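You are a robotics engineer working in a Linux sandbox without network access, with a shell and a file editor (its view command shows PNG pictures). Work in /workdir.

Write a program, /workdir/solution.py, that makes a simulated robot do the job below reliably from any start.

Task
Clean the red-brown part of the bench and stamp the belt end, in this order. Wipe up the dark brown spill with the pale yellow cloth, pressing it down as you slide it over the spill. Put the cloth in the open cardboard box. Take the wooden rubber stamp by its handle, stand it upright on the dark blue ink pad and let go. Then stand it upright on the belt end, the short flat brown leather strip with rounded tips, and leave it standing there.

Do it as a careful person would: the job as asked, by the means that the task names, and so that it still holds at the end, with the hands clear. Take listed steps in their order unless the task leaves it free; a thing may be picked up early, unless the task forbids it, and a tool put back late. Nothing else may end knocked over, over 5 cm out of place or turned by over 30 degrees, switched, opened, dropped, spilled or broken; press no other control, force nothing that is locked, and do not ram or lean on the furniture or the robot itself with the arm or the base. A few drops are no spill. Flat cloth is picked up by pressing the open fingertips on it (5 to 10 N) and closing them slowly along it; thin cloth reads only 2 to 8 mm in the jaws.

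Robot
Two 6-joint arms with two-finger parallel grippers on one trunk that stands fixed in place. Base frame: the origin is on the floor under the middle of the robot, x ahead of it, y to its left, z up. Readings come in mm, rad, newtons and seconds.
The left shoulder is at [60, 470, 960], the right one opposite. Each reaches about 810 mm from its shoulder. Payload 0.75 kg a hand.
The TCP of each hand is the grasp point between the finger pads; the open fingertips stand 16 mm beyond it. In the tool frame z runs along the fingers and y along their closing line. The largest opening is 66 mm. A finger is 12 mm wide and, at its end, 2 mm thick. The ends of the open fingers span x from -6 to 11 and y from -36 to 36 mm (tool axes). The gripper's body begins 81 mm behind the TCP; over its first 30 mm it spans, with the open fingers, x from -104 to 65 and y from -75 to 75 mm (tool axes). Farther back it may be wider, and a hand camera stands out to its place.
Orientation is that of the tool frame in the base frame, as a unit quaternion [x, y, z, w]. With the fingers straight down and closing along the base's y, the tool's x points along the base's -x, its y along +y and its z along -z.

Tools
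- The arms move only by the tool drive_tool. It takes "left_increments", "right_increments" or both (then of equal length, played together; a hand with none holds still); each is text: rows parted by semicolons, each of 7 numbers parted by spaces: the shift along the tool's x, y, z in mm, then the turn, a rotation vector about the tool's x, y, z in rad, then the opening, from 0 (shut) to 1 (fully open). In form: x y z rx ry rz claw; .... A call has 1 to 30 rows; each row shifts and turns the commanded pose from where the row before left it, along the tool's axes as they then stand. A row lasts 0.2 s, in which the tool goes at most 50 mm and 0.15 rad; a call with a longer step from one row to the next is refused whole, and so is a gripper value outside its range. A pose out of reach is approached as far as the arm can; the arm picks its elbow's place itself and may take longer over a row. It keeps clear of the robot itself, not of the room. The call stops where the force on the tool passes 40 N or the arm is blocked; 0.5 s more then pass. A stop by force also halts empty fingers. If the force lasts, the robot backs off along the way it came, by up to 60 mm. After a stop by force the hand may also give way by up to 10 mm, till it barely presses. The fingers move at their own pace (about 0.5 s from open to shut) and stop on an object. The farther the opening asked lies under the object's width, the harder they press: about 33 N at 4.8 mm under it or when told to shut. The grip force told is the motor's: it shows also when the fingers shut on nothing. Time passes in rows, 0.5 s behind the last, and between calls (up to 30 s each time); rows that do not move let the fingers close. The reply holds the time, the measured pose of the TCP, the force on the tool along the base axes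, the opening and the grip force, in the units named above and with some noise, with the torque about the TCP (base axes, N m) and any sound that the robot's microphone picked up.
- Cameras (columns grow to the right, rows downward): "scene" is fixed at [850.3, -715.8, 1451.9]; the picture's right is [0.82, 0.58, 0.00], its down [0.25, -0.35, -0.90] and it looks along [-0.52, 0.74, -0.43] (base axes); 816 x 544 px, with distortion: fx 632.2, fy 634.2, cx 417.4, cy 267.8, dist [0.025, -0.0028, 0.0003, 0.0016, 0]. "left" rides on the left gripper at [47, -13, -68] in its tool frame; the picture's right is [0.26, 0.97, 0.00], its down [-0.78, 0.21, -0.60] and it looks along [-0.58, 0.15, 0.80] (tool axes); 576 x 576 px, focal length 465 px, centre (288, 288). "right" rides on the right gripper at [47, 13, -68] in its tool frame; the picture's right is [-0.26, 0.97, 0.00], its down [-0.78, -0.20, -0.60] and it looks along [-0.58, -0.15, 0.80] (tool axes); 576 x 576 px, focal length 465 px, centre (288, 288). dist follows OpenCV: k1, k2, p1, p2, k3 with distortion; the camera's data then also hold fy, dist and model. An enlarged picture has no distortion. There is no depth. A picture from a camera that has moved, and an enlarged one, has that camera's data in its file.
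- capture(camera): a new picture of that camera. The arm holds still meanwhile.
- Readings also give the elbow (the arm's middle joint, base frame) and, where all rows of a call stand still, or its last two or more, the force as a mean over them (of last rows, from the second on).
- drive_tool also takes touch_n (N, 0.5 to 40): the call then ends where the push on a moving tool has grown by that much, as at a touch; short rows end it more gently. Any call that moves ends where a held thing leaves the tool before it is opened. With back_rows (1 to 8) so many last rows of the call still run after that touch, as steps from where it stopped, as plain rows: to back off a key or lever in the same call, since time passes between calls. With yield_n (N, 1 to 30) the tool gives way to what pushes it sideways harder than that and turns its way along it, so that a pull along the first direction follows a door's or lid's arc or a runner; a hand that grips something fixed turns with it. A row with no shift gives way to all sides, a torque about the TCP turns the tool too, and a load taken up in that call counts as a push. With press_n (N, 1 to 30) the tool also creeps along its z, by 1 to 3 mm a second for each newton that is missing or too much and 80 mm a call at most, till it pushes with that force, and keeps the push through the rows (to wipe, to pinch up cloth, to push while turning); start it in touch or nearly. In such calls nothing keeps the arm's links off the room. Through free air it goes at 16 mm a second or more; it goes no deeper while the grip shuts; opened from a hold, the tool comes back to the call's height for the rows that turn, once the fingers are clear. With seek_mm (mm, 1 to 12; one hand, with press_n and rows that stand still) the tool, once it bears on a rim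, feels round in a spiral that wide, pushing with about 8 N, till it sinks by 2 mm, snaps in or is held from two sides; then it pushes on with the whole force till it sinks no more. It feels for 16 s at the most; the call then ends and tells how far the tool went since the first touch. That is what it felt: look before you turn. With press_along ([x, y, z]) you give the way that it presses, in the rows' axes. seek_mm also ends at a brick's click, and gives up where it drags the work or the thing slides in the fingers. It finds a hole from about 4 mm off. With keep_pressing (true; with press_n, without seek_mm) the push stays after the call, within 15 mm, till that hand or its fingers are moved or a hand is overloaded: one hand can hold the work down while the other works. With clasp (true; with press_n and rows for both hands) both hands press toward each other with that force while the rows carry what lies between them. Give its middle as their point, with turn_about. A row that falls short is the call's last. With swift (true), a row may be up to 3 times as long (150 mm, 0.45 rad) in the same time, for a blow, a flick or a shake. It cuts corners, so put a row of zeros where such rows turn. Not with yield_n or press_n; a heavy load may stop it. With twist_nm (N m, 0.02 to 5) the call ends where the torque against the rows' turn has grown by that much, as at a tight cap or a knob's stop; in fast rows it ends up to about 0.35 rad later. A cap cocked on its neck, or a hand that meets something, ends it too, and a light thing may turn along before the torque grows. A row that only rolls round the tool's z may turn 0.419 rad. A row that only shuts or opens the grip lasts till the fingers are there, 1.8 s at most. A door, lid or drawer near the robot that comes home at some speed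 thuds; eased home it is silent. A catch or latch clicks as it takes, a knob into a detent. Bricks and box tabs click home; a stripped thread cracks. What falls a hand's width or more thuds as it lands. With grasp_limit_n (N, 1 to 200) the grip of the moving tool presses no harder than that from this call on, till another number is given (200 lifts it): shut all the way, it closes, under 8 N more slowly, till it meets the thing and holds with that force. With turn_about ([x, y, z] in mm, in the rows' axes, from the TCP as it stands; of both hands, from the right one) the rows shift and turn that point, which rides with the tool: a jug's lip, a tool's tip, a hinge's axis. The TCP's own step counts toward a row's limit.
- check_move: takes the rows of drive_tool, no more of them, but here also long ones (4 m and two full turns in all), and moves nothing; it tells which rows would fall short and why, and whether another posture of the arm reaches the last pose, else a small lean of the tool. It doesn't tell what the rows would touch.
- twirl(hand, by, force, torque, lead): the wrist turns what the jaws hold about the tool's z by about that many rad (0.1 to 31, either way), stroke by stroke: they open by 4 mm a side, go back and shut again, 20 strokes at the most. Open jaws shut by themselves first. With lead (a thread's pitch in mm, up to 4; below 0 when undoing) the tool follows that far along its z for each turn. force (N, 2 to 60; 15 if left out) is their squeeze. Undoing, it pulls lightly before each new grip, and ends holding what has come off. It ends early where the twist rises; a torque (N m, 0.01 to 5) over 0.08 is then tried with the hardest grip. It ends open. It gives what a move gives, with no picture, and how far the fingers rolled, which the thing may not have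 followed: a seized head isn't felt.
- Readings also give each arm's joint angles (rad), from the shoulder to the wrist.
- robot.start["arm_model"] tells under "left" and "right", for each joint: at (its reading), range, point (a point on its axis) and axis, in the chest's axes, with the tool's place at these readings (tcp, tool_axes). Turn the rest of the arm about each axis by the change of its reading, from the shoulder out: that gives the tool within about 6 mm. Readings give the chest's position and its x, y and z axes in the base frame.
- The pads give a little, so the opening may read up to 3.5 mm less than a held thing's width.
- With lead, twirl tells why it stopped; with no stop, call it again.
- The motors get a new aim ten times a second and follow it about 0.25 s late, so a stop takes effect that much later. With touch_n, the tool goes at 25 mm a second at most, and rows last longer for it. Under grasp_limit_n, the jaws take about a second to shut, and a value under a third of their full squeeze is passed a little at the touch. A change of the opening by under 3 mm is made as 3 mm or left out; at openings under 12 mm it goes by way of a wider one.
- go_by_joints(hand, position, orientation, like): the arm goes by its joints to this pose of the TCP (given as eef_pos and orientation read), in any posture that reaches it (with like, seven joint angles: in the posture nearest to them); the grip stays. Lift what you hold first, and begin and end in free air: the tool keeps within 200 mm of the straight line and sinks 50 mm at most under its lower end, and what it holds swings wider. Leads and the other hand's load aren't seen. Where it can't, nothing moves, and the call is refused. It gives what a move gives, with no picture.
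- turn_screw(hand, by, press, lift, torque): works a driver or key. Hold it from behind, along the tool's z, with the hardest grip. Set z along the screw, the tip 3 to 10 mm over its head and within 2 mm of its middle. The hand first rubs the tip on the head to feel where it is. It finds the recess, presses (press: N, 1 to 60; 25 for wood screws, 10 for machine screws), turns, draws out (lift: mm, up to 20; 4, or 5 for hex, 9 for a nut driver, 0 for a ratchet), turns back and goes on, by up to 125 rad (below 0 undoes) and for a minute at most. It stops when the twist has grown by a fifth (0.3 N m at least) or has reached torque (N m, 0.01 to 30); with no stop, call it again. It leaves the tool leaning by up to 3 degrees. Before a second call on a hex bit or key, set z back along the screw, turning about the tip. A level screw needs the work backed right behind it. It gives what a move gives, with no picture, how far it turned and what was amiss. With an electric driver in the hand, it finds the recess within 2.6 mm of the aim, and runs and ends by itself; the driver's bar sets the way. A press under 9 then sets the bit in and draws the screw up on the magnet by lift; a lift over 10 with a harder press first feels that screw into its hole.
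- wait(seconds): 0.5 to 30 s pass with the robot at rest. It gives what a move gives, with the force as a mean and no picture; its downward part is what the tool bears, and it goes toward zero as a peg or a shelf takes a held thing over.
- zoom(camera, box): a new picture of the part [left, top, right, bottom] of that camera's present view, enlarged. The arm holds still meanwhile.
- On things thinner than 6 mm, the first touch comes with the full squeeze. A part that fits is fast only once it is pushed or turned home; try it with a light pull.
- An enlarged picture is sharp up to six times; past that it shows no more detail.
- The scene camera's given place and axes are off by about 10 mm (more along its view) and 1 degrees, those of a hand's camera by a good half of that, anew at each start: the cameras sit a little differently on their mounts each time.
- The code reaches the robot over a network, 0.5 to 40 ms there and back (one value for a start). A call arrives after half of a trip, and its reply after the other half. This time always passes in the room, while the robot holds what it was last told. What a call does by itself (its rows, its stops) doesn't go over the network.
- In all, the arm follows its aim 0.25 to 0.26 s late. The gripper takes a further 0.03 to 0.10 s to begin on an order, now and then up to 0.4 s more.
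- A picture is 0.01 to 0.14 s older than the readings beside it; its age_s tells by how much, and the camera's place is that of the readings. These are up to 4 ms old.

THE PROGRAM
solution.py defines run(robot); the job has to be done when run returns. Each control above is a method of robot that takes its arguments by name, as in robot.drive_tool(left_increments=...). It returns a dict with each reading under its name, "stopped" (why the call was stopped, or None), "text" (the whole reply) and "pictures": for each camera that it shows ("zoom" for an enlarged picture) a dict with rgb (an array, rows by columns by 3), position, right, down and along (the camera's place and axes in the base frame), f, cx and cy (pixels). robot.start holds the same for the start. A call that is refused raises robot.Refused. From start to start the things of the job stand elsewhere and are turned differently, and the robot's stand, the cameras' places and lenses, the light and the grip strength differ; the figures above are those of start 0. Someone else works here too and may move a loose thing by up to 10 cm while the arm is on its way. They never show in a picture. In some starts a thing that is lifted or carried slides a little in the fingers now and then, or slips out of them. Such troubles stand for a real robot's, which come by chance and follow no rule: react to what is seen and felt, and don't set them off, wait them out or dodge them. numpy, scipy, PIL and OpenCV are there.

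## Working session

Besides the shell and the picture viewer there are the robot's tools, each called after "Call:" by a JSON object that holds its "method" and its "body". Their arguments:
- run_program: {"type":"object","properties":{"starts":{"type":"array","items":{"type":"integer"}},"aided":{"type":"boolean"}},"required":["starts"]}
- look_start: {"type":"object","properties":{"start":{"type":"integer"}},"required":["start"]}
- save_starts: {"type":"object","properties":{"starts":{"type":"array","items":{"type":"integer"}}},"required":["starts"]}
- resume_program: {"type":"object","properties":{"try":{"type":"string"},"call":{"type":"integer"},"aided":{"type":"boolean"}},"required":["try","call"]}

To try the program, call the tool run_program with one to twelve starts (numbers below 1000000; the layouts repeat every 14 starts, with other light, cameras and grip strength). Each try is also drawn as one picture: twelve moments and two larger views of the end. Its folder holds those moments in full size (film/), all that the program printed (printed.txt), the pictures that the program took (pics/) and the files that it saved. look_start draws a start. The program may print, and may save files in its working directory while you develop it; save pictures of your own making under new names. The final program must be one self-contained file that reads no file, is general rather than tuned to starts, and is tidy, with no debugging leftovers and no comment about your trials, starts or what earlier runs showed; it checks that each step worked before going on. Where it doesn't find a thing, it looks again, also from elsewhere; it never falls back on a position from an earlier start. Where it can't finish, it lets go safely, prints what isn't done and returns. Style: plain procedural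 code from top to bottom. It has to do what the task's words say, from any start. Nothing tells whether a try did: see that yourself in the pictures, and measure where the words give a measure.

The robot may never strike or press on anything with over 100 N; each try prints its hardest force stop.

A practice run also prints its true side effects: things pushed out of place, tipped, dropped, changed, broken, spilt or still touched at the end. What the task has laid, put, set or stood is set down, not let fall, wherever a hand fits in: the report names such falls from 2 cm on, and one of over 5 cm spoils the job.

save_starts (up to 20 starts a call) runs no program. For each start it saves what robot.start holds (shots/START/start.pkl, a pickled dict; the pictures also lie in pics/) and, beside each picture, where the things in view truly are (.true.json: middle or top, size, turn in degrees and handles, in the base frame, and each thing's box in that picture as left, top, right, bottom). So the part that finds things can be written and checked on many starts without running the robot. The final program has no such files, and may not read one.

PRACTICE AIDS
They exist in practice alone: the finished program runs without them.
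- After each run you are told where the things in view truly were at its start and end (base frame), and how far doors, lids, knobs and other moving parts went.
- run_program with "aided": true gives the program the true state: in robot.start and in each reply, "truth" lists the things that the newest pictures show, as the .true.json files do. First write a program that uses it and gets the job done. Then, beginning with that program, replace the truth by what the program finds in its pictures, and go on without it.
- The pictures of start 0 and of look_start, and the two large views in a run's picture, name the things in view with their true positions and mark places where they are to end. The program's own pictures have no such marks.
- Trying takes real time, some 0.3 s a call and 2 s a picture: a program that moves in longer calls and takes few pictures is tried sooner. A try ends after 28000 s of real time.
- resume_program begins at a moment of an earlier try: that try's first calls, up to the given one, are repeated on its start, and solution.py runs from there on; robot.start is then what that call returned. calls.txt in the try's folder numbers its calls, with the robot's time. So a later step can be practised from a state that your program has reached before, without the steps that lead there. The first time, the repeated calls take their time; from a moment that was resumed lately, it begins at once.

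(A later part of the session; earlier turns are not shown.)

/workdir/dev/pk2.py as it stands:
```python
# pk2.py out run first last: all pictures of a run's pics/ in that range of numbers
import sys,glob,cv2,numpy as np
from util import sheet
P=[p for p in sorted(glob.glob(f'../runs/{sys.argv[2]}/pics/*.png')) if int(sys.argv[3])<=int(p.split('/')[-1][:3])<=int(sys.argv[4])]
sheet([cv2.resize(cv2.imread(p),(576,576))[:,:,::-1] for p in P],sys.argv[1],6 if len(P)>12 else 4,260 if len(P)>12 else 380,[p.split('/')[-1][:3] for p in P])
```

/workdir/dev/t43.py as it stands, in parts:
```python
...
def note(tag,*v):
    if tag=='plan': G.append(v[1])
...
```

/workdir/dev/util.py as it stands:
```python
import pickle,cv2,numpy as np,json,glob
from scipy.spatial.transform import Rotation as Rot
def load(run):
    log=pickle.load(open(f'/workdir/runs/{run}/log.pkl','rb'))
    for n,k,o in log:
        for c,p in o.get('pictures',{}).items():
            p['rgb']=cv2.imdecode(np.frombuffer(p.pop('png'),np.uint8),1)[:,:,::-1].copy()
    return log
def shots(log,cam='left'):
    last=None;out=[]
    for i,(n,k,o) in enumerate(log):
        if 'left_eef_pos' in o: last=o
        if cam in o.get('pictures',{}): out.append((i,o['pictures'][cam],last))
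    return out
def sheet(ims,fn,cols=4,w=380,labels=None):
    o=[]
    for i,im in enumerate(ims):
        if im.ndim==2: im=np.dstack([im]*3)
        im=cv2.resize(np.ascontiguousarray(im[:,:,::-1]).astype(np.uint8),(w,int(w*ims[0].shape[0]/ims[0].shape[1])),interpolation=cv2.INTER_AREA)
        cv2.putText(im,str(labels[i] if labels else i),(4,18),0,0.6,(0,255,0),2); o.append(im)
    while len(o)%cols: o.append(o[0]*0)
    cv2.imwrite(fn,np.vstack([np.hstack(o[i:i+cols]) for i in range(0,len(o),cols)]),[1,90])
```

```bash
cd /workdir/dev && cat p1_arm.py p2_cam.py
```

```text
"""Wipe up the spill, put the cloth in the box, ink the stamp and stand it on the belt end.

The left arm does the job. It first looks the bench over, and the wood grain and its own fingertips
in those pictures tell it the errors of its joints, of its camera's mount and of the bench's height.
All poses below are in the base frame with these errors taken out; lengths are in mm, angles in rad.
"""
from contextlib import suppress
from itertools import product
from types import SimpleNamespace

import cv2
import numpy as np
from scipy.ndimage import gaussian_filter1d, median_filter
from scipy.optimize import least_squares
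from scipy.spatial.distance import cdist
from scipy.spatial.transform import Rotation

UP = np.array([0.0, 0.0, 1.0])
BENCH_GUESS = 885.0                         # the bench's height, till it has been measured


class GiveUp(Exception):
    """A step can't be finished."""


class Slipped(GiveUp):
    """What the hand held has left it."""


def turn(vector):
    return cv2.Rodrigues(np.asarray(vector, float))[0]


def turn_between(a, b):
    """The rotation vector, in base axes, that turns the axes a into the axes b."""
    return Rotation.from_matrix(b @ a.T).as_rotvec()


def heading(angle):
    return np.array([np.cos(angle), np.sin(angle), 0.0])


def wrap(angle, period):
    return (angle + period / 2) % period - period / 2


# ---------------------------------------------------------------- the arm

JOINTS = [0, 1, 3, 4, 5, 6]                 # the six of the seven readings that move
OPENING = 66.0
TIP = 16.0                                  # from the TCP to the fingertips
HAND = 200.0                                # from the wrist to the TCP
EASY_STRETCH, FULL_STRETCH = 574.0, 592.0   # from the shoulder to the wrist
ELBOW_BENT = 0.3                            # the elbow joint stays above this
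SAG = np.array([0.0, -0.020, -0.004, 0.0, -0.003, 0.0])           # a joint's aim less its angle
FRICTION = np.array([0.003, 0.017, 0.007, 0.004, 0.004, 0.003])   # how far a joint trails its aim
WIDTHS = {"cloth": (0.8, 16.0), "stamp": (11.0, 31.0)}            # what the jaws read on a thing


def make_rig(robot):
    """All that the program knows about the robot and the bench."""
    model, chest = robot.start["arm_model"]["left"], np.array(robot.start["chest position"])
    axes = np.array(model["axis"])[JOINTS]
    points = np.array(model["point"])[JOINTS] + chest
    rig = SimpleNamespace(
        robot=robot, reading=robot.start, claw=1.0, trail=np.zeros(6), offsets=np.zeros(6),
        home=np.array(model["at"])[JOINTS], limits=np.array(model["range"])[JOINTS],
        axes=axes / np.linalg.norm(axes, axis=1, keepdims=True), points=points, shoulder=points[1],
        home_tcp=np.array(model["tcp"]) + chest,
        home_axes=Rotation.from_matrix(np.array(model["tool_axes"]).T).as_matrix(),
        bench=BENCH_GUESS, wood=None, inland=None, scene=robot.start["pictures"]["scene"], things={},
        load=None, held=None, came_from=None)
    place, axes = camera_of(robot.start["pictures"]["left"])
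    tcp, tool = forward(rig, read_joints(rig))[:2]
    rig.mount = rig.given_mount = (tool.T @ (place - tcp), tool.T @ axes)
    return rig


def forward(rig, joints):
    """The TCP, the tool's axes and the Jacobian at these joint angles."""
    rotation, shift, axes, points = np.eye(3), np.zeros(3), [], []
    for axis, point, angle in zip(rig.axes, rig.points, joints - rig.home):
        axes.append(rotation @ axis)
        points.append(rotation @ point + shift)
        step = turn(axis * angle)
        shift = shift + rotation @ (point - step @ point)
        rotation = rotation @ step
    tcp, axes = rotation @ rig.home_tcp + shift, np.array(axes)
    return tcp, rotation @ rig.home_axes, np.vstack([np.cross(axes, tcp - np.array(points)).T, axes.T])


def inverse(rig, tcp, tool, joints):
    """The joint angles near the given ones that reach the pose, or come nearest to it."""
    joints = np.array(joints, float)
    for _ in range(40):
        at, axes, jacobian = forward(rig, joints)
        step = np.linalg.lstsq(jacobian, np.r_[tcp - at, turn_between(axes, tool)], rcond=None)[0]
        joints += step * min(1.0, 0.3 / (np.abs(step).max() + 1e-12))
        joints[2] = max(joints[2], ELBOW_BENT)
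        if np.abs(step).max() < 1e-5:
            break
    return joints


def read_joints(rig):
    """The motors' angles, from the pose reading, which has more digits than theirs."""
    reading = rig.reading
    tool = Rotation.from_quat(reading["left_orientation"]).as_matrix()
    return inverse(rig, np.array(reading["left_eef_pos"]), tool, np.array(reading["left_joint angles"])[JOINTS])


def hand_pose(rig):
    return forward(rig, read_joints(rig) + rig.offsets)[:2]


def bearing(rig, point):
    return np.arctan2(point[1] - rig.shoulder[1], point[0] - rig.shoulder[0])


def tool_axes(rig, point, lean=0.0, roll=0.0):
    """Fingers down at the point, leaning away from the shoulder and rolled about themselves."""
    return turn(UP * bearing(rig, point)) @ turn([0, np.pi - lean, 0]) @ turn([0, 0, roll])


def stretch(rig, tcp, tool):
    return np.linalg.norm(tcp - HAND * tool[:, 2] - rig.shoulder)


def in_reach(rig, tcp, tool):
    return stretch(rig, tcp, tool) <= EASY_STRETCH


def suits_joints(rig, tcp, tool):
    """Whether the arm reaches the pose with its wrist bent and no joint at its limit."""
    joints = inverse(rig, tcp, tool, rig.home)
    play = np.minimum(joints - rig.limits[:, 0], rig.limits[:, 1] - joints)
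    return in_reach(rig, tcp, tool) and joints[4] > 0.3 and play.min() > 0.15


def jaws_hold(rig, name):
    return WIDTHS[name][0] < rig.reading["left_width"] < WIDTHS[name][1]


def take_reading(rig, reading):
    """Keeps the reading, and notes where the load is if it has left the hand."""
    rig.reading = reading
    if rig.load and not jaws_hold(rig, rig.load):
        name, rig.load = rig.load, None
        rig.things[name].place = np.r_[hand_pose(rig)[0][:2], rig.bench]
        note("SLIPPED", name)
        raise Slipped(f"the {name} has slipped out of the hand")


def drive(rig, rows, **options):
    """Plays rows of shift, turn and opening; returns why they were stopped, or None."""
    for first in range(0, len(rows), 30):
        text = "; ".join(" ".join(f"{value:.5f}" for value in row) for row in rows[first:first + 30])
        reading = rig.robot.drive_tool(left_increments=text, **options)
        rig.claw = rows[first:first + 30][-1][6]
        if reading["stopped"]:
            rig.trail = -SAG
        take_reading(rig, reading)
        if reading["stopped"]:
            return reading["stopped"]
    return None


def work_claw(rig, openings, **options):
    return drive(rig, [[0] * 6 + [opening] for opening in openings], **options)


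def pressing(rig, force):
    """The options of a call that presses straight down."""
    tool = Rotation.from_quat(rig.reading["left_orientation"]).as_matrix()
    return {"press_n": force, "press_along": (tool.T @ -UP).tolist()}


def follow(rig, poses, step=30.0, **options):
    """Moves straight from pose to pose, aiming each joint ahead by as much as it trails."""
    start = joints = read_joints(rig)
    trail = rig.trail.copy()
    aims = [forward(rig, joints + SAG + trail)[:2]]
    at, axes = hand_pose(rig)
    for tcp, tool in poses:
        rotation = turn_between(axes, tool)
        count = int(np.ceil(max(np.linalg.norm(tcp - at) / step, np.linalg.norm(rotation) / 0.1, 1e-3)))
        for part in np.arange(1, count + 1) / count:
            ahead = inverse(rig, at + part * (tcp - at), turn(part * rotation) @ axes,
                            joints + rig.offsets) - rig.offsets
            friction = FRICTION * [1, np.linalg.norm((at + part * (tcp - at) - rig.shoulder)[:2]) / 440, 1, 1, 1, 1]
            trail = np.clip(trail + 12 * (ahead - joints), -friction, friction)
            joints = ahead
            aims.append(forward(rig, joints + SAG + trail)[:2])
        at, axes = tcp, tool
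    rows = []
    for (a, a_axes), (b, b_axes) in zip(aims, aims[1:]):
        shift, rotation = a_axes.T @ (b - a), a_axes.T @ turn_between(a_axes, b_axes)
        count = int(max(np.linalg.norm(shift) / 48, np.linalg.norm(rotation) / 0.14)) + 1
        for k in range(count):
            rows.append([*turn(-rotation * k / count) @ shift / count, *rotation / count, rig.claw])
    stopped = drive(rig, rows, **options)
    if not stopped:
        reached = read_joints(rig)
        short = np.where(np.abs(reached - start) < 0.002, joints - reached, 0.0)
        rig.trail = np.clip(trail + short, -friction, friction)
    return stopped


def go(rig, tcp, tool, step=30.0):
    """Moves through free air. The joints' friction alone can stop a call, above all with the arm stretched."""
    for stops in range(8):
        if not follow(rig, [(tcp, tool)], step) and np.linalg.norm(tcp - hand_pose(rig)[0]) < 50:
            return
        if stops and stretch(rig, *hand_pose(rig)) < EASY_STRETCH - 15:
            break
        step = min(step, 8.0)
    raise GiveUp("the arm is held up on its way")


def move(rig, tcp, tool, within, step):
    """Goes to the pose and corrects till the hand is that near it, as far as the joints' friction allows."""
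    for _ in range(6):
        go(rig, tcp, tool, step)
        at, axes = hand_pose(rig)
        if np.linalg.norm(tcp - at) <= within and np.linalg.norm(turn_between(axes, tool)) < 0.012 * within:
            return
        step = min(step, 8.0)


# ---------------------------------------------------------------- pictures and calibration

MAP_CORNER, MAP_SIZE = np.array([180.0, -280.0]), np.array([760.0, 860.0])   # what the arm can reach
TIP_CORNERS = np.array([[8.0, -33.2, TIP], [-1.7, -33.2, TIP], [8.0, 33.2, TIP], [-1.7, 33.2, TIP]])


def camera_of(picture):
    axes = np.array([picture["right"], picture["down"], picture["along"]], float).T
    return np.array(picture["position"], float), Rotation.from_matrix(axes).as_matrix()


def make_view(picture, place, axes):
    lens = np.array([[picture["f"], 0, picture["cx"] - 0.5], [0, picture["f"], picture["cy"] - 0.5], [0, 0, 1]])
    rgb = np.ascontiguousarray(picture["rgb"][:, :, :3])
    return SimpleNamespace(rgb=rgb, lens=lens, place=place, axes=axes, clear=np.ones(rgb.shape[:2], np.uint8))


def project(view, points):
    pixels = (points - view.place) @ view.axes @ view.lens.T
    return pixels[..., :2] / np.maximum(pixels[..., 2:], 1e-6)


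def cast(view, pixels, z):
    """Where the rays through the pixels meet the level plane at z."""
    rays = np.c_[pixels, np.ones(len(pixels))] @ np.linalg.inv(view.lens).T @ view.axes.T
    return view.place + rays * ((z - view.place[2]) / rays[:, 2:])


def from_above(view, image, z, scale, corner=MAP_CORNER, size=MAP_SIZE):
    """The image laid on the level plane at z, at scale mm a pixel; columns run along x, rows along y."""
    x, y, height = view.place
    to_pixels = view.lens @ view.axes.T @ [[scale, 0, corner[0] - x], [0, scale, corner[1] - y], [0, 0, z - height]]
    columns, rows = (size / scale).astype(int)
    laid = cv2.warpPerspective(image, to_pixels, (columns, rows), flags=cv2.INTER_LINEAR | cv2.WARP_INVERSE_MAP)
    depth = np.add.outer(to_pixels[2, 1] * np.arange(rows), to_pixels[2, 0] * np.arange(columns)) + to_pixels[2, 2]
    laid[depth <= 0] = 0
    return laid


def disc(diameter):
    return cv2.getStructuringElement(cv2.MORPH_ELLIPSE, (int(diameter) | 1, int(diameter) | 1))


def find_grain(rig, view):
    """Marks the features of the red-brown wood in the view; going band by band saves much memory."""
    scale, band = 0.8, 270
    rgb = from_above(view, view.rgb, rig.bench, scale).astype(np.float32) + 1
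    wood = ((rgb[..., 0] > 60) & (rgb[..., 1] < 0.72 * rgb[..., 0])).astype(np.uint8)
    wood = cv2.erode(cv2.morphologyEx(wood, cv2.MORPH_CLOSE, disc(7)), disc(11))
    grey = np.log(rgb[..., 0] + rgb[..., 1])
    grey = 128 + 600 * (cv2.GaussianBlur(grey, (0, 0), 0.8) - cv2.GaussianBlur(grey, (0, 0), 8))
    sift = cv2.SIFT_create(contrastThreshold=0.03, edgeThreshold=12)
    spots, marks = [], []
    for top in range(0, len(grey), band):
        keys, found = sift.detectAndCompute(np.uint8(grey[top:top + band].clip(0, 255)), wood[top:top + band])
        spots += [(key.pt[0], key.pt[1] + top) for key in keys]
        marks += list(found) if keys else []
    view.spots, view.marks = np.reshape(spots, (-1, 2)) * scale + MAP_CORNER, np.array(marks)
    view.pixels = project(view, np.c_[view.spots, np.full(len(spots), rig.bench)])


def match_grain(a, b):
    """The pixels of both views that show the same spots of the bench, or None."""
    if min(len(a.spots), len(b.spots)) < 20:
        return None
    near = np.vstack([np.uint8(cdist(part, b.spots) < 90) for part in np.array_split(a.spots, 20)])
    found = cv2.BFMatcher().knnMatch(a.marks, b.marks, k=2, mask=near)
    pairs = np.array([(m[0].queryIdx, m[0].trainIdx) for m in found
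                      if len(m) == 2 and m[0].distance < 0.8 * m[1].distance])
    if len(pairs) < 20:
        return None
    _, agree = cv2.findHomography(a.spots[pairs[:, 0]], b.spots[pairs[:, 1]], cv2.RANSAC, 1.0)
    if agree is None or agree.sum() < 20:
        return None
    pairs = pairs[agree[:, 0] > 0]
    pairs = pairs[::len(pairs) // 80 + 1]
    return a.pixels[pairs[:, 0]], b.pixels[pairs[:, 1]]


def find_fingertips(views):
    """The four corners of the open fingers' tips; the fingers are dark in every view."""
    bright = cv2.GaussianBlur(np.max([view.rgb[..., 0] for view in views], axis=0), (0, 0), 0.7)
    level = (np.percentile(bright, 8) + np.percentile(bright, 60)) / 2
    dark = cv2.morphologyEx((bright < level).astype(np.uint8), cv2.MORPH_OPEN, disc(3))
    _, labels = cv2.connectedComponents(dark)
    corners = []
    for column, ways in ((2, [(1, -0.8), (1, 0.27)]), (-3, [(-0.45, -1), (-1, -0.15)])):
        along_edge = labels[:, column][labels[:, column] > 0]
        if not len(along_edge):
            return None
        finger = (labels == np.bincount(along_edge).argmax()).astype(np.uint8)
        outline = max(cv2.findContours(finger, cv2.RETR_EXTERNAL, cv2.CHAIN_APPROX_NONE)[0], key=len)[:, 0]
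        for way in np.array(ways):
            out = outline @ way / np.linalg.norm(way)
            corners.append(outline[out > out.max() - 0.7].mean(axis=0))
            outline = outline[np.linalg.norm(outline - corners[-1], axis=1) < 90]
    return np.array(corners)


def calibrate(rig, views):
    """Fits the joints' offsets, the camera's mount and the bench's height to the views; returns whether they fit."""
    for view in views:
        find_grain(rig, view)
    matches = [(a, b, match_grain(a, b)) for i, a in enumerate(views) for b in views[:i]]
    matches = [(a, b, *pixels) for a, b, pixels in matches if pixels]
    corners = find_fingertips(views)
    if len(matches) < 8 or corners is None:
        return False
    mount_place, mount_axes = rig.given_mount
    spread = np.r_[np.radians([0.01, 0.4, 0.5, 2, 2, 3]), 8, 8, 8, np.radians([0.5, 0.5, 0.5]), 30]

    def misfit(errors, tolerance):
        change = errors * spread
        rig.offsets, rig.bench = change[:6], BENCH_GUESS + change[12]
        rig.mount = (mount_place + change[6:9], turn(change[9:12]) @ mount_axes)
        for view in views:
            view.place, view.axes = hand_camera(rig, view.joints)
        in_tool = SimpleNamespace(lens=views[0].lens, place=rig.mount[0], axes=rig.mount[1])
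        grain = np.vstack([project(b, cast(a, in_a, rig.bench)) - in_b for a, b, in_a, in_b in matches])
        grain /= (1 + (grain / tolerance) ** 2) ** 0.4
        return np.r_[errors, (project(in_tool, TIP_CORNERS) - corners).ravel() / 0.7, grain.ravel() / 1.5]

    errors = np.zeros(13)
    for tolerance in (100.0, 1.0):
        errors = least_squares(misfit, errors, args=(tolerance,), max_nfev=12).x
    left_over = np.abs(misfit(errors, 1.0))
    if np.median(left_over[21:]) > 0.5 or left_over[13:21].max() > 10:
        rig.offsets, rig.bench, rig.mount = np.zeros(6), BENCH_GUESS, rig.given_mount
        return False
    rig.wood = np.median([a.rgb[row, column] for a, _, in_a, _ in matches for column, row in in_a.astype(int)], axis=0)
    return True


def hand_camera(rig, joints):
    tcp, tool = forward(rig, joints + rig.offsets)[:2]
    return tcp + tool @ rig.mount[0], tool @ rig.mount[1]


def hand_view(rig, picture):
    place, axes = camera_of(picture)
    tool = axes @ rig.given_mount[1].T
    joints = inverse(rig, place - tool @ rig.given_mount[0], tool, read_joints(rig))
    view = make_view(picture, *hand_camera(rig, joints))
    view.joints = joints
    return view
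```

```bash
cd /workdir/dev && cat > newstarts.py <<'E'
import glob,random,sys
used={int(p.split('start')[-1]) for p in glob.glob('../runs/*_start*') if p.split('start')[-1].isdigit()}
for lay in map(int,sys.argv[1:]):
    while True:
        s=random.randrange(1000,1000000)
        if s%14==lay and s not in used: break
    used.add(s); print(s,end=', ')
E
python newstarts.py 0 1 2 3 4 5; echo; python newstarts.py 0 1 2 3 4 5 6 7 8 9 10 11 12 13; echo; cmp ../solution.py final_e.py && grep -c "note(\|spy(" ../solution.py
```

```text
933450, 581309, 598572, 318251, 568362, 438247, 
848890, 749533, 517988, 882199, 59294, 461277, 8952, 818111, 540842, 440981, 263518, 163293, 357138, 420181, 
0
```

Call:
{"method": "run_program", "body": {"starts": [933450,581309,598572,318251,568362,438247,399692,577927,844474,156767,824708,61765]}}

```text
start 933450: the program ran to its end; ended at 249 s after 148 calls; force stops 0; side effects: scrap box was pushed out of place; picture: runs/037_start933450/film.png
truly, at the start (base frame, mm): polishing cloth middle [736.0, 224.0, 886.0], its own corners [[636.0, 221.0, 886.0], [737.0, 128.0, 886.0], [833.0, 226.0, 888.0], [732.0, 319.0, 886.0]], 100% lying open; offcut box middle [536.0, -48.0, 920.0], turned 6.0 degrees; rubber stamp middle [542.0, 310.0, 924.0], turned 172.0 degrees; ink pad middle [452.0, 128.0, 892.0], turned 24.0 degrees; belt end blank middle [361.0, 78.0, 887.0], turned -45.0 degrees; small leather offcut middle [489.0, -21.0, 890.0], turned 23.0 degrees; small leather offcut middle [495.0, -83.0, 890.0], turned 4.0 degrees; small leather offcut middle [579.0, -13.0, 890.0], turned 2.0 degrees; small leather offcut middle [585.0, -74.0, 890.0], turned 7.0 degrees
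truly, at the end (base frame, mm): polishing cloth middle [598.0, -129.0, 905.0], its own corners [[585.0, -59.0, 894.0], [578.0, -141.0, 896.0], [637.0, -161.0, 892.0], [607.0, -100.0, 890.0]], 34% lying open; offcut box middle [585.0, -110.0, 920.0], turned -39.0 degrees; rubber stamp middle [359.0, 78.0, 928.0], turned 135.0 degrees; ink pad middle [452.0, 128.0, 892.0], turned 24.0 degrees; belt end blank middle [361.0, 78.0, 887.0], turned -45.0 degrees; small leather offcut middle [526.0, -97.0, 890.0], turned -30.0 degrees; small leather offcut middle [560.0, -43.0, 890.0], turned -9.0 degrees; small leather offcut middle [612.0, -142.0, 890.0], turned -20.0 degrees; small leather offcut middle [630.0, -84.0, 890.0], turned -21.0 degrees
truly, parts that move: sanding drum turns from 0 (shut) to 360 (open) degrees: 0 at the start, 0 to 0 on the way, 0 at the end; rotary tool switch slides from 0 (shut) to 7 (open) mm: 0 at the start, 0 to 0 on the way, 0 at the end
The job is done.

start 581309: the program ran to its end; ended at 196 s after 125 calls; force stops 0; side effects: none; picture: runs/037_start581309/film.png
truly, at the start (base frame, mm): polishing cloth middle [701.0, 259.0, 886.0], its own corners [[600.0, 256.0, 886.0], [702.0, 163.0, 886.0], [798.0, 261.0, 888.0], [697.0, 354.0, 886.0]], 100% lying open; offcut box middle [466.0, -12.0, 920.0], turned 35.0 degrees; rubber stamp middle [576.0, 348.0, 924.0], turned 41.0 degrees; ink pad middle [392.0, 206.0, 892.0], turned -70.0 degrees; belt end blank middle [325.0, 113.0, 887.0], turned -45.0 degrees
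truly, at the end (base frame, mm): polishing cloth middle [495.0, 13.0, 909.0], its own corners [[472.0, 34.0, 892.0], [466.0, -30.0, 890.0], [516.0, -18.0, 892.0], [477.0, -9.0, 901.0]], 29% lying open; offcut box middle [466.0, -12.0, 920.0], turned 35.0 degrees; rubber stamp middle [326.0, 115.0, 928.0], turned 135.0 degrees; ink pad middle [392.0, 206.0, 892.0], turned -70.0 degrees; belt end blank middle [325.0, 113.0, 887.0], turned -45.0 degrees
truly, parts that move: sanding drum turns from 0 (shut) to 360 (open) degrees: 0 at the start, 0 to 0 on the way, 0 at the end
The job is done.

start 598572: the program ran to its end; ended at 208 s after 125 calls; force stops 0; side effects: none; picture: runs/037_start598572/film.png
truly, at the start (base frame, mm): polishing cloth middle [701.0, 259.0, 886.0], its own corners [[600.0, 256.0, 886.0], [702.0, 163.0, 886.0], [798.0, 261.0, 888.0], [697.0, 354.0, 886.0]], 100% lying open; offcut box middle [489.0, -6.0, 920.0], turned -103.0 degrees; rubber stamp middle [503.0, 394.0, 924.0], turned -25.0 degrees; ink pad middle [373.0, 225.0, 892.0], turned -72.0 degrees; belt end blank middle [325.0, 113.0, 887.0], turned -45.0 degrees; small leather offcut middle [468.0, 43.0, 890.0], turned -104.0 degrees
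truly, at the end (base frame, mm): polishing cloth middle [488.0, -22.0, 910.0], its own corners [[432.0, 8.0, 890.0], [516.0, -16.0, 890.0], [548.0, -6.0, 904.0], [478.0, 12.0, 892.0]], 29% lying open; offcut box middle [489.0, -6.0, 920.0], turned -103.0 degrees; rubber stamp middle [325.0, 114.0, 928.0], turned -45.0 degrees; ink pad middle [373.0, 225.0, 892.0], turned -72.0 degrees; belt end blank middle [325.0, 113.0, 887.0], turned -45.0 degrees; small leather offcut middle [468.0, 43.0, 890.0], turned -104.0 degrees
truly, parts that move: rotary tool switch slides from 0 (shut) to 7 (open) mm: 0 at the start, 0 to 0 on the way, 0 at the end
The job is done.

start 318251: the program ran to its end; ended at 209 s after 129 calls; force stops 1, the hardest at 40 N; side effects: none; picture: runs/037_start318251/film.png
truly, at the start (base frame, mm): polishing cloth middle [701.0, 259.0, 886.0], its own corners [[600.0, 256.0, 886.0], [702.0, 163.0, 886.0], [798.0, 261.0, 888.0], [697.0, 354.0, 886.0]], 100% lying open; offcut box middle [549.0, -21.0, 920.0], turned 38.0 degrees; rubber stamp middle [576.0, 297.0, 924.0], turned 156.0 degrees; ink pad middle [445.0, 124.0, 892.0], turned -56.0 degrees; belt end blank middle [325.0, 113.0, 887.0], turned -45.0 degrees; small leather offcut middle [495.0, -23.0, 890.0], turned 54.0 degrees
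truly, at the end (base frame, mm): polishing cloth middle [578.0, 9.0, 901.0], its own corners [[519.0, 35.0, 890.0], [603.0, 17.0, 890.0], [613.0, 10.0, 898.0], [537.0, 52.0, 890.0]], 33% lying open; offcut box middle [549.0, -21.0, 920.0], turned 37.0 degrees; rubber stamp middle [326.0, 114.0, 928.0], turned 135.0 degrees; ink pad middle [445.0, 123.0, 892.0], turned -56.0 degrees; belt end blank middle [325.0, 113.0, 887.0], turned -45.0 degrees
truly, parts that move: sanding drum turns from 0 (shut) to 360 (open) degrees: 0 at the start, 0 to 0 on the way, 0 at the end; rotary tool switch slides from 0 (shut) to 7 (open) mm: 0 at the start, 0 to 0 on the way, 0 at the end
The job is done.

start 568362: the program ran to its end; ended at 194 s after 124 calls; force stops 0; side effects: none; picture: runs/037_start568362/film.png
truly, at the start (base frame, mm): polishing cloth middle [701.0, 259.0, 886.0], its own corners [[600.0, 256.0, 886.0], [702.0, 163.0, 886.0], [798.0, 261.0, 888.0], [697.0, 354.0, 886.0]], 100% lying open; offcut box middle [515.0, -28.0, 920.0], turned 33.0 degrees; rubber stamp middle [549.0, 356.0, 924.0], turned -73.0 degrees; ink pad middle [432.0, 125.0, 892.0], turned -35.0 degrees; belt end blank middle [325.0, 113.0, 887.0], turned -45.0 degrees
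truly, at the end (base frame, mm): polishing cloth middle [536.0, -20.0, 899.0], its own corners [[445.0, -20.0, 892.0], [531.0, -25.0, 896.0], [601.0, -48.0, 900.0], [509.0, 0.0, 890.0]], 39% lying open; offcut box middle [515.0, -28.0, 920.0], turned 32.0 degrees; rubber stamp middle [323.0, 113.0, 928.0], turned -45.0 degrees; ink pad middle [432.0, 125.0, 892.0], turned -35.0 degrees; belt end blank middle [325.0, 113.0, 887.0], turned -45.0 degrees
truly, parts that move: sanding drum turns from 0 (shut) to 360 (open) degrees: 0 at the start, 0 to 0 on the way, 0 at the end; rotary tool switch slides from 0 (shut) to 7 (open) mm: 0 at the start, 0 to 0 on the way, 0 at the end
The job is done.

start 438247: the program ran to its end; ended at 204 s after 128 calls; force stops 0; side effects: none; picture: runs/037_start438247/film.png
truly, at the start (base frame, mm): polishing cloth middle [701.0, 259.0, 886.0], its own corners [[600.0, 256.0, 886.0], [702.0, 163.0, 886.0], [798.0, 261.0, 888.0], [697.0, 354.0, 886.0]], 100% lying open; offcut box middle [559.0, -85.0, 920.0], turned 132.0 degrees; rubber stamp middle [539.0, 410.0, 924.0], turned 146.0 degrees; ink pad middle [448.0, 107.0, 892.0], turned 138.0 degrees; belt end blank middle [325.0, 113.0, 887.0], turned -45.0 degrees
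truly, at the end (base frame, mm): polishing cloth middle [552.0, -63.0, 909.0], its own corners [[489.0, -31.0, 891.0], [553.0, -90.0, 892.0], [585.0, -45.0, 899.0], [550.0, -53.0, 894.0]], 30% lying open; offcut box middle [559.0, -85.0, 920.0], turned 132.0 degrees; rubber stamp middle [325.0, 114.0, 928.0], turned 135.0 degrees; ink pad middle [448.0, 107.0, 892.0], turned 138.0 degrees; belt end blank middle [325.0, 113.0, 887.0], turned -45.0 degrees
truly, parts that move: sanding drum turns from 0 (shut) to 360 (open) degrees: 0 at the start, 0 to 0 on the way, 0 at the end; rotary tool switch slides from 0 (shut) to 7 (open) mm: 0 at the start, 0 to 0 on the way, 0 at the end
The job is done.

start 399692: the program ran to its end; ended at 198 s after 128 calls; force stops 0; side effects: none; picture: runs/037_start399692/film.png
truly, at the start (base frame, mm): polishing cloth middle [701.0, 259.0, 886.0], its own corners [[600.0, 256.0, 886.0], [702.0, 163.0, 886.0], [798.0, 261.0, 888.0], [697.0, 354.0, 886.0]], 100% lying open; offcut box middle [512.0, -76.0, 920.0], turned -51.0 degrees; rubber stamp middle [515.0, 364.0, 924.0], turned -60.0 degrees; ink pad middle [413.0, 264.0, 892.0], turned 123.0 degrees; belt end blank middle [325.0, 113.0, 887.0], turned -45.0 degrees
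truly, at the end (base frame, mm): polishing cloth middle [487.0, -61.0, 907.0], its own corners [[431.0, -36.0, 890.0], [499.0, -75.0, 894.0], [546.0, -98.0, 893.0], [499.0, -24.0, 902.0]], 36% lying open; offcut box middle [512.0, -76.0, 920.0], turned -51.0 degrees; rubber stamp middle [325.0, 113.0, 928.0], turned -45.0 degrees; ink pad middle [413.0, 264.0, 892.0], turned 123.0 degrees; belt end blank middle [325.0, 113.0, 887.0], turned -45.0 degrees
truly, parts that move: sanding drum turns from 0 (shut) to 360 (open) degrees: 0 at the start, 0 to 0 on the way, 0 at the end; rotary tool switch slides from 0 (shut) to 7 (open) mm: 0 at the start, 0 to 0 on the way, 0 at the end
The job is done.

start 577927: the program ran to its end; ended at 211 s after 128 calls; force stops 0; side effects: none; picture: runs/037_start577927/film.png
truly, at the start (base frame, mm): polishing cloth middle [701.0, 259.0, 886.0], its own corners [[600.0, 256.0, 886.0], [702.0, 163.0, 886.0], [798.0, 261.0, 888.0], [697.0, 354.0, 886.0]], 100% lying open; offcut box middle [510.0, -6.0, 920.0], turned -109.0 degrees; rubber stamp middle [564.0, 316.0, 924.0], turned -73.0 degrees; ink pad middle [394.0, 258.0, 892.0], turned -69.0 degrees; belt end blank middle [325.0, 113.0, 887.0], turned -45.0 degrees; small leather offcut middle [465.0, -39.0, 890.0], turned -108.0 degrees; small leather offcut middle [524.0, -60.0, 890.0], turned -114.0 degrees
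truly, at the end (base frame, mm): polishing cloth middle [500.0, -30.0, 909.0], its own corners [[466.0, 35.0, 890.0], [484.0, -33.0, 890.0], [529.0, -60.0, 892.0], [520.0, -15.0, 892.0]], 31% lying open; offcut box middle [510.0, -6.0, 920.0], turned -110.0 degrees; rubber stamp middle [326.0, 110.0, 928.0], turned -44.0 degrees; ink pad middle [394.0, 258.0, 892.0], turned -69.0 degrees; belt end blank middle [325.0, 113.0, 887.0], turned -45.0 degrees
truly, parts that move: sanding drum turns from 0 (shut) to 360 (open) degrees: 0 at the start, 0 to 0 on the way, 0 at the end; rotary tool switch slides from 0 (shut) to 7 (open) mm: 0 at the start, 0 to 0 on the way, 0 at the end
The job is done.

start 844474: the program ran to its end; ended at 196 s after 132 calls; force stops 0; side effects: none; picture: runs/037_start844474/film.png
truly, at the start (base frame, mm): polishing cloth middle [701.0, 259.0, 886.0], its own corners [[600.0, 256.0, 886.0], [702.0, 163.0, 886.0], [798.0, 261.0, 888.0], [697.0, 354.0, 886.0]], 100% lying open; offcut box middle [535.0, -30.0, 920.0], turned -48.0 degrees; rubber stamp middle [511.0, 346.0, 924.0], turned 128.0 degrees; ink pad middle [371.0, 205.0, 892.0], turned -115.0 degrees; belt end blank middle [325.0, 113.0, 887.0], turned -45.0 degrees; small leather offcut middle [529.0, 23.0, 890.0], turned -31.0 degrees
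truly, at the end (base frame, mm): polishing cloth middle [532.0, -22.0, 906.0], its own corners [[512.0, 17.0, 893.0], [540.0, -48.0, 890.0], [574.0, -80.0, 891.0], [533.0, 1.0, 895.0]], 28% lying open; offcut box middle [535.0, -30.0, 920.0], turned -48.0 degrees; rubber stamp middle [326.0, 114.0, 928.0], turned 135.0 degrees; ink pad middle [370.0, 205.0, 892.0], turned -115.0 degrees; belt end blank middle [325.0, 113.0, 887.0], turned -45.0 degrees
truly, parts that move: sanding drum turns from 0 (shut) to 360 (open) degrees: 0 at the start, 0 to 0 on the way, 0 at the end; rotary tool switch slides from 0 (shut) to 7 (open) mm: 0 at the start, 0 to 0 on the way, 0 at the end
The job is done.

start 156767: the program ran to its end; ended at 202 s after 125 calls; force stops 0; side effects: none; picture: runs/037_start156767/film.png
truly, at the start (base frame, mm): polishing cloth middle [701.0, 259.0, 886.0], its own corners [[600.0, 256.0, 886.0], [702.0, 163.0, 886.0], [798.0, 261.0, 888.0], [697.0, 354.0, 886.0]], 100% lying open; offcut box middle [523.0, -23.0, 920.0], turned -125.0 degrees; rubber stamp middle [506.0, 342.0, 924.0], turned -166.0 degrees; ink pad middle [409.0, 283.0, 892.0], turned 142.0 degrees; belt end blank middle [325.0, 113.0, 887.0], turned -45.0 degrees; small leather offcut middle [523.0, 31.0, 890.0], turned -127.0 degrees; small leather offcut middle [471.0, -43.0, 890.0], turned -124.0 degrees
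truly, at the end (base frame, mm): polishing cloth middle [515.0, -47.0, 911.0], its own corners [[458.0, -11.0, 890.0], [519.0, -83.0, 900.0], [573.0, -43.0, 891.0], [505.0, -29.0, 890.0]], 32% lying open; offcut box middle [523.0, -23.0, 920.0], turned -126.0 degrees; rubber stamp middle [326.0, 115.0, 928.0], turned -45.0 degrees; ink pad middle [409.0, 283.0, 892.0], turned 142.0 degrees; belt end blank middle [325.0, 113.0, 887.0], turned -45.0 degrees
truly, parts that move: rotary tool switch slides from 0 (shut) to 7 (open) mm: 0 at the start, 0 to 0 on the way, 0 at the end
The job is done.

start 824708: the program ran to its end; ended at 192 s after 126 calls; force stops 0; side effects: none; picture: runs/037_start824708/film.png
truly, at the start (base frame, mm): polishing cloth middle [701.0, 259.0, 886.0], its own corners [[600.0, 256.0, 886.0], [702.0, 163.0, 886.0], [798.0, 261.0, 888.0], [697.0, 354.0, 886.0]], 100% lying open; offcut box middle [484.0, -34.0, 920.0], turned 40.0 degrees; rubber stamp middle [605.0, 343.0, 924.0], turned -66.0 degrees; ink pad middle [417.0, 266.0, 892.0], turned 86.0 degrees; belt end blank middle [325.0, 113.0, 887.0], turned -45.0 degrees
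truly, at the end (base frame, mm): polishing cloth middle [502.0, -24.0, 901.0], its own corners [[452.0, 14.0, 890.0], [498.0, -35.0, 904.0], [513.0, -83.0, 895.0], [447.0, -55.0, 893.0]], 39% lying open; offcut box middle [484.0, -34.0, 920.0], turned 40.0 degrees; rubber stamp middle [325.0, 113.0, 928.0], turned -45.0 degrees; ink pad middle [417.0, 266.0, 892.0], turned 85.0 degrees; belt end blank middle [325.0, 113.0, 887.0], turned -45.0 degrees
truly, parts that move: sanding drum turns from 0 (shut) to 360 (open) degrees: 0 at the start, 0 to 0 on the way, 0 at the end; rotary tool switch slides from 0 (shut) to 7 (open) mm: 0 at the start, 0 to 0 on the way, 0 at the end
The job is done.

start 61765: the program ran to its end; ended at 202 s after 127 calls; force stops 0; side effects: none; picture: runs/037_start61765/film.png
truly, at the start (base frame, mm): polishing cloth middle [701.0, 259.0, 886.0], its own corners [[600.0, 256.0, 886.0], [702.0, 163.0, 886.0], [798.0, 261.0, 888.0], [697.0, 354.0, 886.0]], 100% lying open; offcut box middle [555.0, -33.0, 920.0], turned -146.0 degrees; rubber stamp middle [538.0, 332.0, 924.0], turned 43.0 degrees; ink pad middle [422.0, 286.0, 892.0], turned 89.0 degrees; belt end blank middle [325.0, 113.0, 887.0], turned -45.0 degrees
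truly, at the end (base frame, mm): polishing cloth middle [580.0, -12.0, 908.0], its own corners [[516.0, 17.0, 890.0], [576.0, -68.0, 891.0], [600.0, -2.0, 903.0], [591.0, 19.0, 892.0]], 31% lying open; offcut box middle [555.0, -33.0, 920.0], turned -146.0 degrees; rubber stamp middle [327.0, 114.0, 928.0], turned 135.0 degrees; ink pad middle [422.0, 286.0, 892.0], turned 90.0 degrees; belt end blank middle [325.0, 113.0, 887.0], turned -45.0 degrees
truly, parts that move: sanding drum turns from 0 (shut) to 360 (open) degrees: 0 at the start, 0 to 0 on the way, 0 at the end; rotary tool switch slides from 0 (shut) to 7 (open) mm: 0 at the start, 0 to 0 on the way, 0 at the end
The job is done.
```

```bash
cd /workdir/dev; ls ../runs/037_start933450 ../runs/037_start933450/pics ../runs/037_start933450/film | tr '\n' ' '; cut -c1-150 ../runs/037_start933450/calls.txt | sed -n 50,115p
```

```text
../runs/037_start933450: calls.txt film film.png pics printed.txt solution.py  ../runs/037_start933450/film: 00_0s.png 01_17s.png 02_47s.png 03_64s.png 04_81s.png 05_106s.png 06_124s.png 07_145s.png 08_161s.png 09_182s.png 10_217s.png 11_249s.png  ../runs/037_start933450/pics: 000_left.json 000_left.png 000_right.json 000_right.png 000_scene.json 000_scene.png 003_left.json 003_left.png 007_left.json 007_left.png 010_left.json 010_left.png 014_left.json 014_left.png 017_left.json 017_left.png 021_left.json 021_left.png 024_left.json 024_left.png 028_left.json 028_left.png 034_left.json 034_left.png 068_left.json 068_left.png 071_scene.json 071_scene.png 081_left.json 081_left.png 088_scene.json 088_scene.png 093_scene.json 093_scene.png 100_left.json 100_left.png 103_left.json 103_left.png 108_left.json 108_left.png 111_left.json 111_left.png 114_left.json 114_left.png 118_left.json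 118_left.png 121_left.json 121_left.png 129_left.json 129_left.png 133_left.json 133_left.png 141_left.json 141_left.png 144_left.json 144_left.png 148_left.json 148_left.png 151_left.json 151_left.png 154_left.json 154_left.png 162_left.json 162_left.png 165_left.json 165_left.png 174_left.json 174_left.png 50 118.0 s drive_tool
51 119.0 s wait
52 119.0 s capture
53 122.7 s drive_tool
54 124.2 s wait
55 124.3 s capture
56 126.4 s drive_tool
57 127.4 s drive_tool
58 129.5 s drive_tool
59 131.1 s drive_tool
60 132.7 s drive_tool
61 134.4 s drive_tool
62 136.6 s drive_tool
63 137.6 s wait
64 137.6 s capture
65 140.1 s drive_tool
66 140.9 s drive_tool
67 141.7 s drive_tool
68 143.0 s drive_tool
69 144.6 s wait
70 144.6 s capture
71 148.9 s drive_tool
72 151.1 s drive_tool
73 152.6 s wait
74 152.7 s capture
75 155.5 s drive_tool
76 157.5 s drive_tool
77 159.0 s drive_tool
78 161.3 s drive_tool
79 162.4 s wait
80 162.4 s capture
81 165.7 s drive_tool
82 166.7 s wait
83 166.8 s capture
84 168.2 s drive_tool
85 169.9 s drive_tool
86 170.9 s wait
87 170.9 s capture
88 173.6 s drive_tool
89 174.6 s wait
90 174.7 s capture
91 176.7 s drive_tool
92 177.8 s wait
93 177.8 s capture
94 182.5 s drive_tool
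95 183.5 s wait
96 183.5 s capture
97 185.0 s drive_tool
98 186.0 s wait
99 186.1 s capture
100 187.1 s drive_tool
101 189.2 s drive_tool
102 190.6 s drive_tool
103 193.7 s drive_tool
104 196.8 s drive_tool
105 197.9 s wait
106 197.9 s capture
107 199.4 s drive_tool
108 200.2 s drive_tool
109 201.2 s wait
110 201.2 s capture
111 202.1 s drive_tool
112 203.4 s drive_tool
113 205.6 s drive_tool
114 208.3 s drive_tool
115 210.4 s drive_tool
```

View /workdir/runs/037_start933450/film.png

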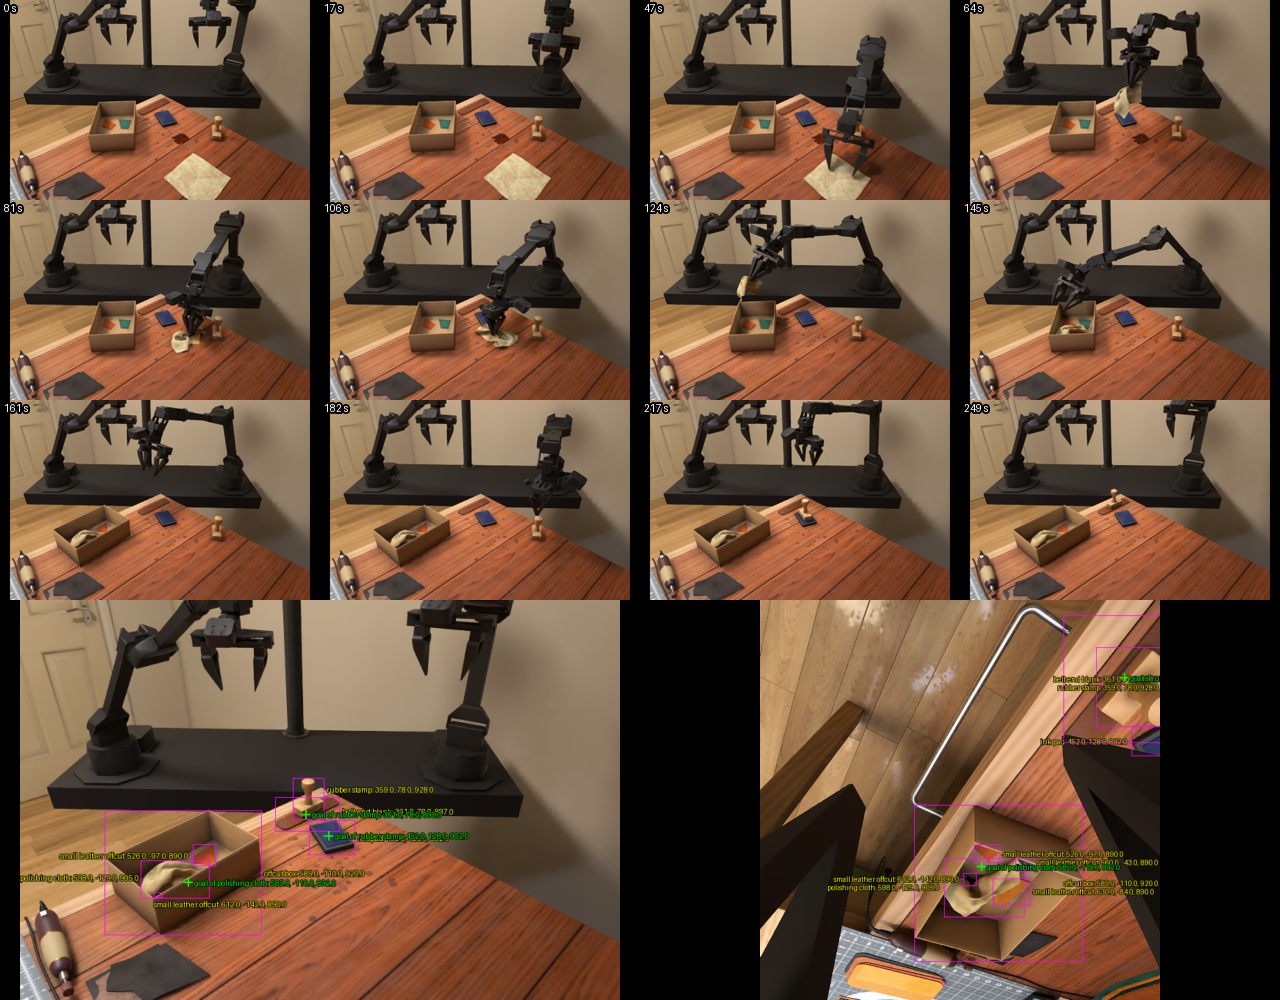

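```bash
cd /workdir/dev && python pk2.py a.jpg 037_start933450 68 108
```

```text
(no output)
```

View /workdir/dev/a.jpg

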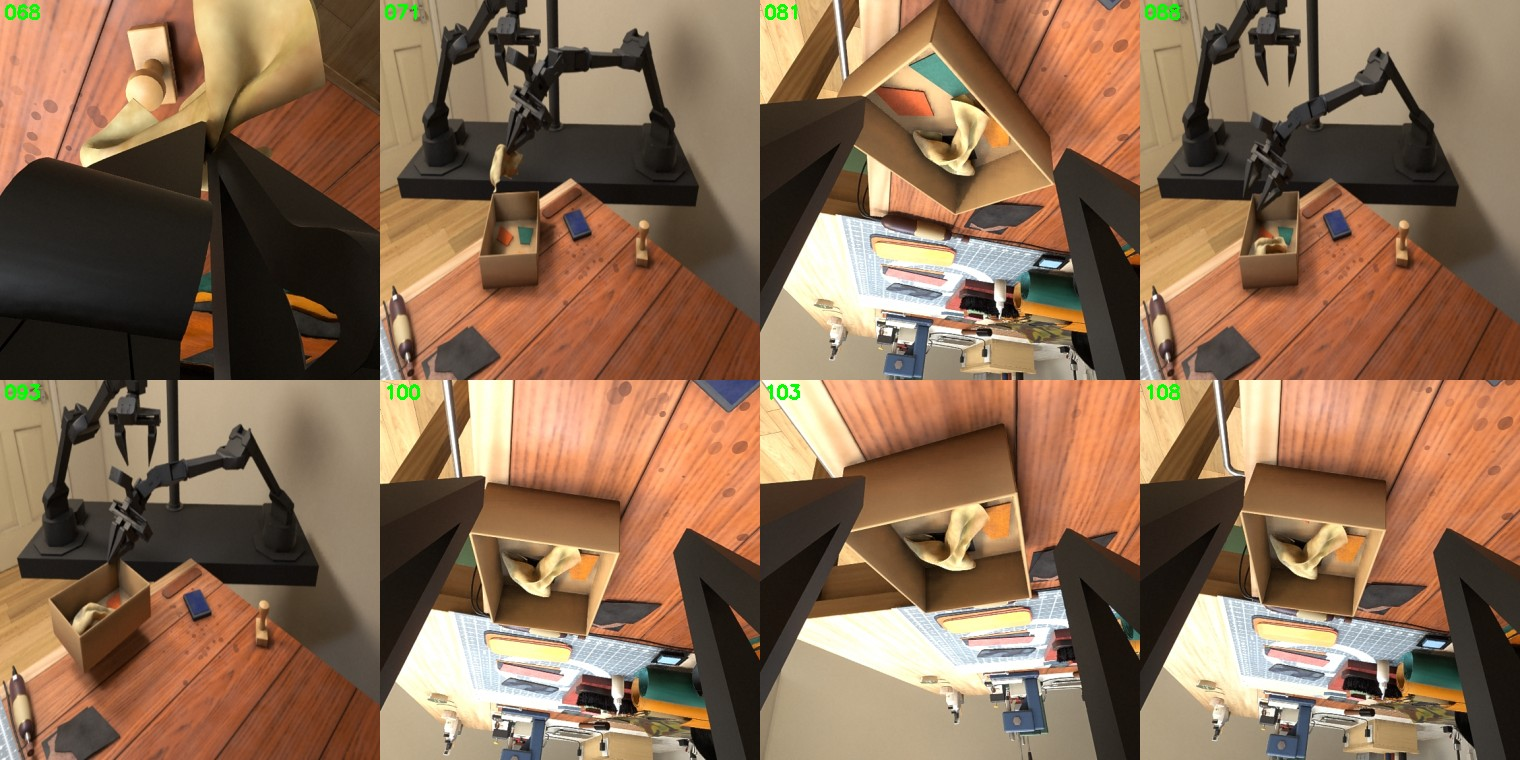

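```bash
cd /workdir/dev && cat fin.py; cat t41.py
```

```text
# offline rig for a try of a tidy build (needs shots/<start>)
from off import *
def rig_of(m,run):
    start=pickle.load(open(f'../shots/{run.split("start")[1]}/start.pkl','rb')); rig=m.make_rig(types.SimpleNamespace(start=start))
    def view(p):
        if type(p) is int: p=f'../runs/{run}/pics/{p:03d}_left.png'
        c=json.load(open(p[:-4]+'.json')); c['rgb']=cv2.imread(p)[:,:,::-1]; return m.hand_view(rig,c)
    V=[view(p) for p in sorted(glob.glob(f'../runs/{run}/pics/*_left.png'))[:8]]
    assert m.calibrate(rig,V); V=[m.describe(v,rig.wood) for v in V]; m.map_worktop(rig,V)
    for n in ["stamp","box","pad","belt","cloth","spill"]: rig.things[n]=m.search(rig,V,n)
    return rig,lambda i:m.describe(view(i),rig.wood)
def cached_rig(m,run):
    f=f'cache/{run}.pkl'
    if not os.path.exists(f):
        rig,_=rig_of(m,run); pickle.dump({k:v for k,v in vars(rig).items() if k not in ('robot','scene','reading')},open(f,'wb'))
    start=pickle.load(open(f'../shots/{run.split("start")[1]}/start.pkl','rb'))
    rig=types.SimpleNamespace(**pickle.load(open(f,'rb')),reading=start,robot=types.SimpleNamespace(start=start))
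    def view(p):
        c=json.load(open(p[:-4]+'.json')); c['rgb']=cv2.imread(p)[:,:,::-1]; return m.describe(m.hand_view(rig,c),rig.wood)
    return rig,view,sorted(glob.glob(f'../runs/{run}/pics/*_left.png'))
FIN=[d[8:] for d in sorted(glob.glob('../runs/02[146]_start*')) if '590886' not in d]
import sys,glob,json,cv2,numpy as np
from util import sheet
R={'019_start1':[91,96,110,115,129,134,152,156,179,183],'019_start2':[90,95,114,119,123,129],'019_start6':[89,94,98],'031_start439590':[71,91,96]}
ims=[];lab=[]
for r,I in R.items():
    for i in I:
        f=f'../runs/{r}/pics/{i:03d}_scene.png'; c=json.load(open(f[:-4]+'.json')); c=c.get('camera',c)
        p=np.array([500,-20,950.])-c['position']; z=p@c['along']; u=int(c['cx']+c['f']*(p@c['right'])/z); v=int(c['cy']+c['f']*(p@c['down'])/z)
        im=cv2.imread(f)[:,:,::-1]; ims.append(cv2.getRectSubPix(np.ascontiguousarray(im),(220,220),(u,v))); lab.append(f'{r[9:]}:{i}')
sheet(ims,'a.jpg',6,260,lab)
```

Call:
{"method": "save_starts", "body": {"starts": [933450,581309,598572,318251,568362,438247,399692,577927,844474,156767,824708,61765]}}

```text
shots/933450: start.pkl, pics/000_scene.true.json, pics/000_right.true.json, pics/000_left.true.json
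shots/581309: start.pkl, pics/000_scene.true.json, pics/000_right.true.json, pics/000_left.true.json
shots/598572: start.pkl, pics/000_scene.true.json, pics/000_right.true.json, pics/000_left.true.json
shots/318251: start.pkl, pics/000_scene.true.json, pics/000_right.true.json, pics/000_left.true.json
shots/568362: start.pkl, pics/000_scene.true.json, pics/000_right.true.json, pics/000_left.true.json
shots/438247: start.pkl, pics/000_scene.true.json, pics/000_right.true.json, pics/000_left.true.json
shots/399692: start.pkl, pics/000_scene.true.json, pics/000_right.true.json, pics/000_left.true.json
shots/577927: start.pkl, pics/000_scene.true.json, pics/000_right.true.json, pics/000_left.true.json
shots/844474: start.pkl, pics/000_scene.true.json, pics/000_right.true.json, pics/000_left.true.json
shots/156767: start.pkl, pics/000_scene.true.json, pics/000_right.true.json, pics/000_left.true.json
shots/824708: start.pkl, pics/000_scene.true.json, pics/000_right.true.json, pics/000_left.true.json
shots/61765: start.pkl, pics/000_scene.true.json, pics/000_right.true.json, pics/000_left.true.json
```

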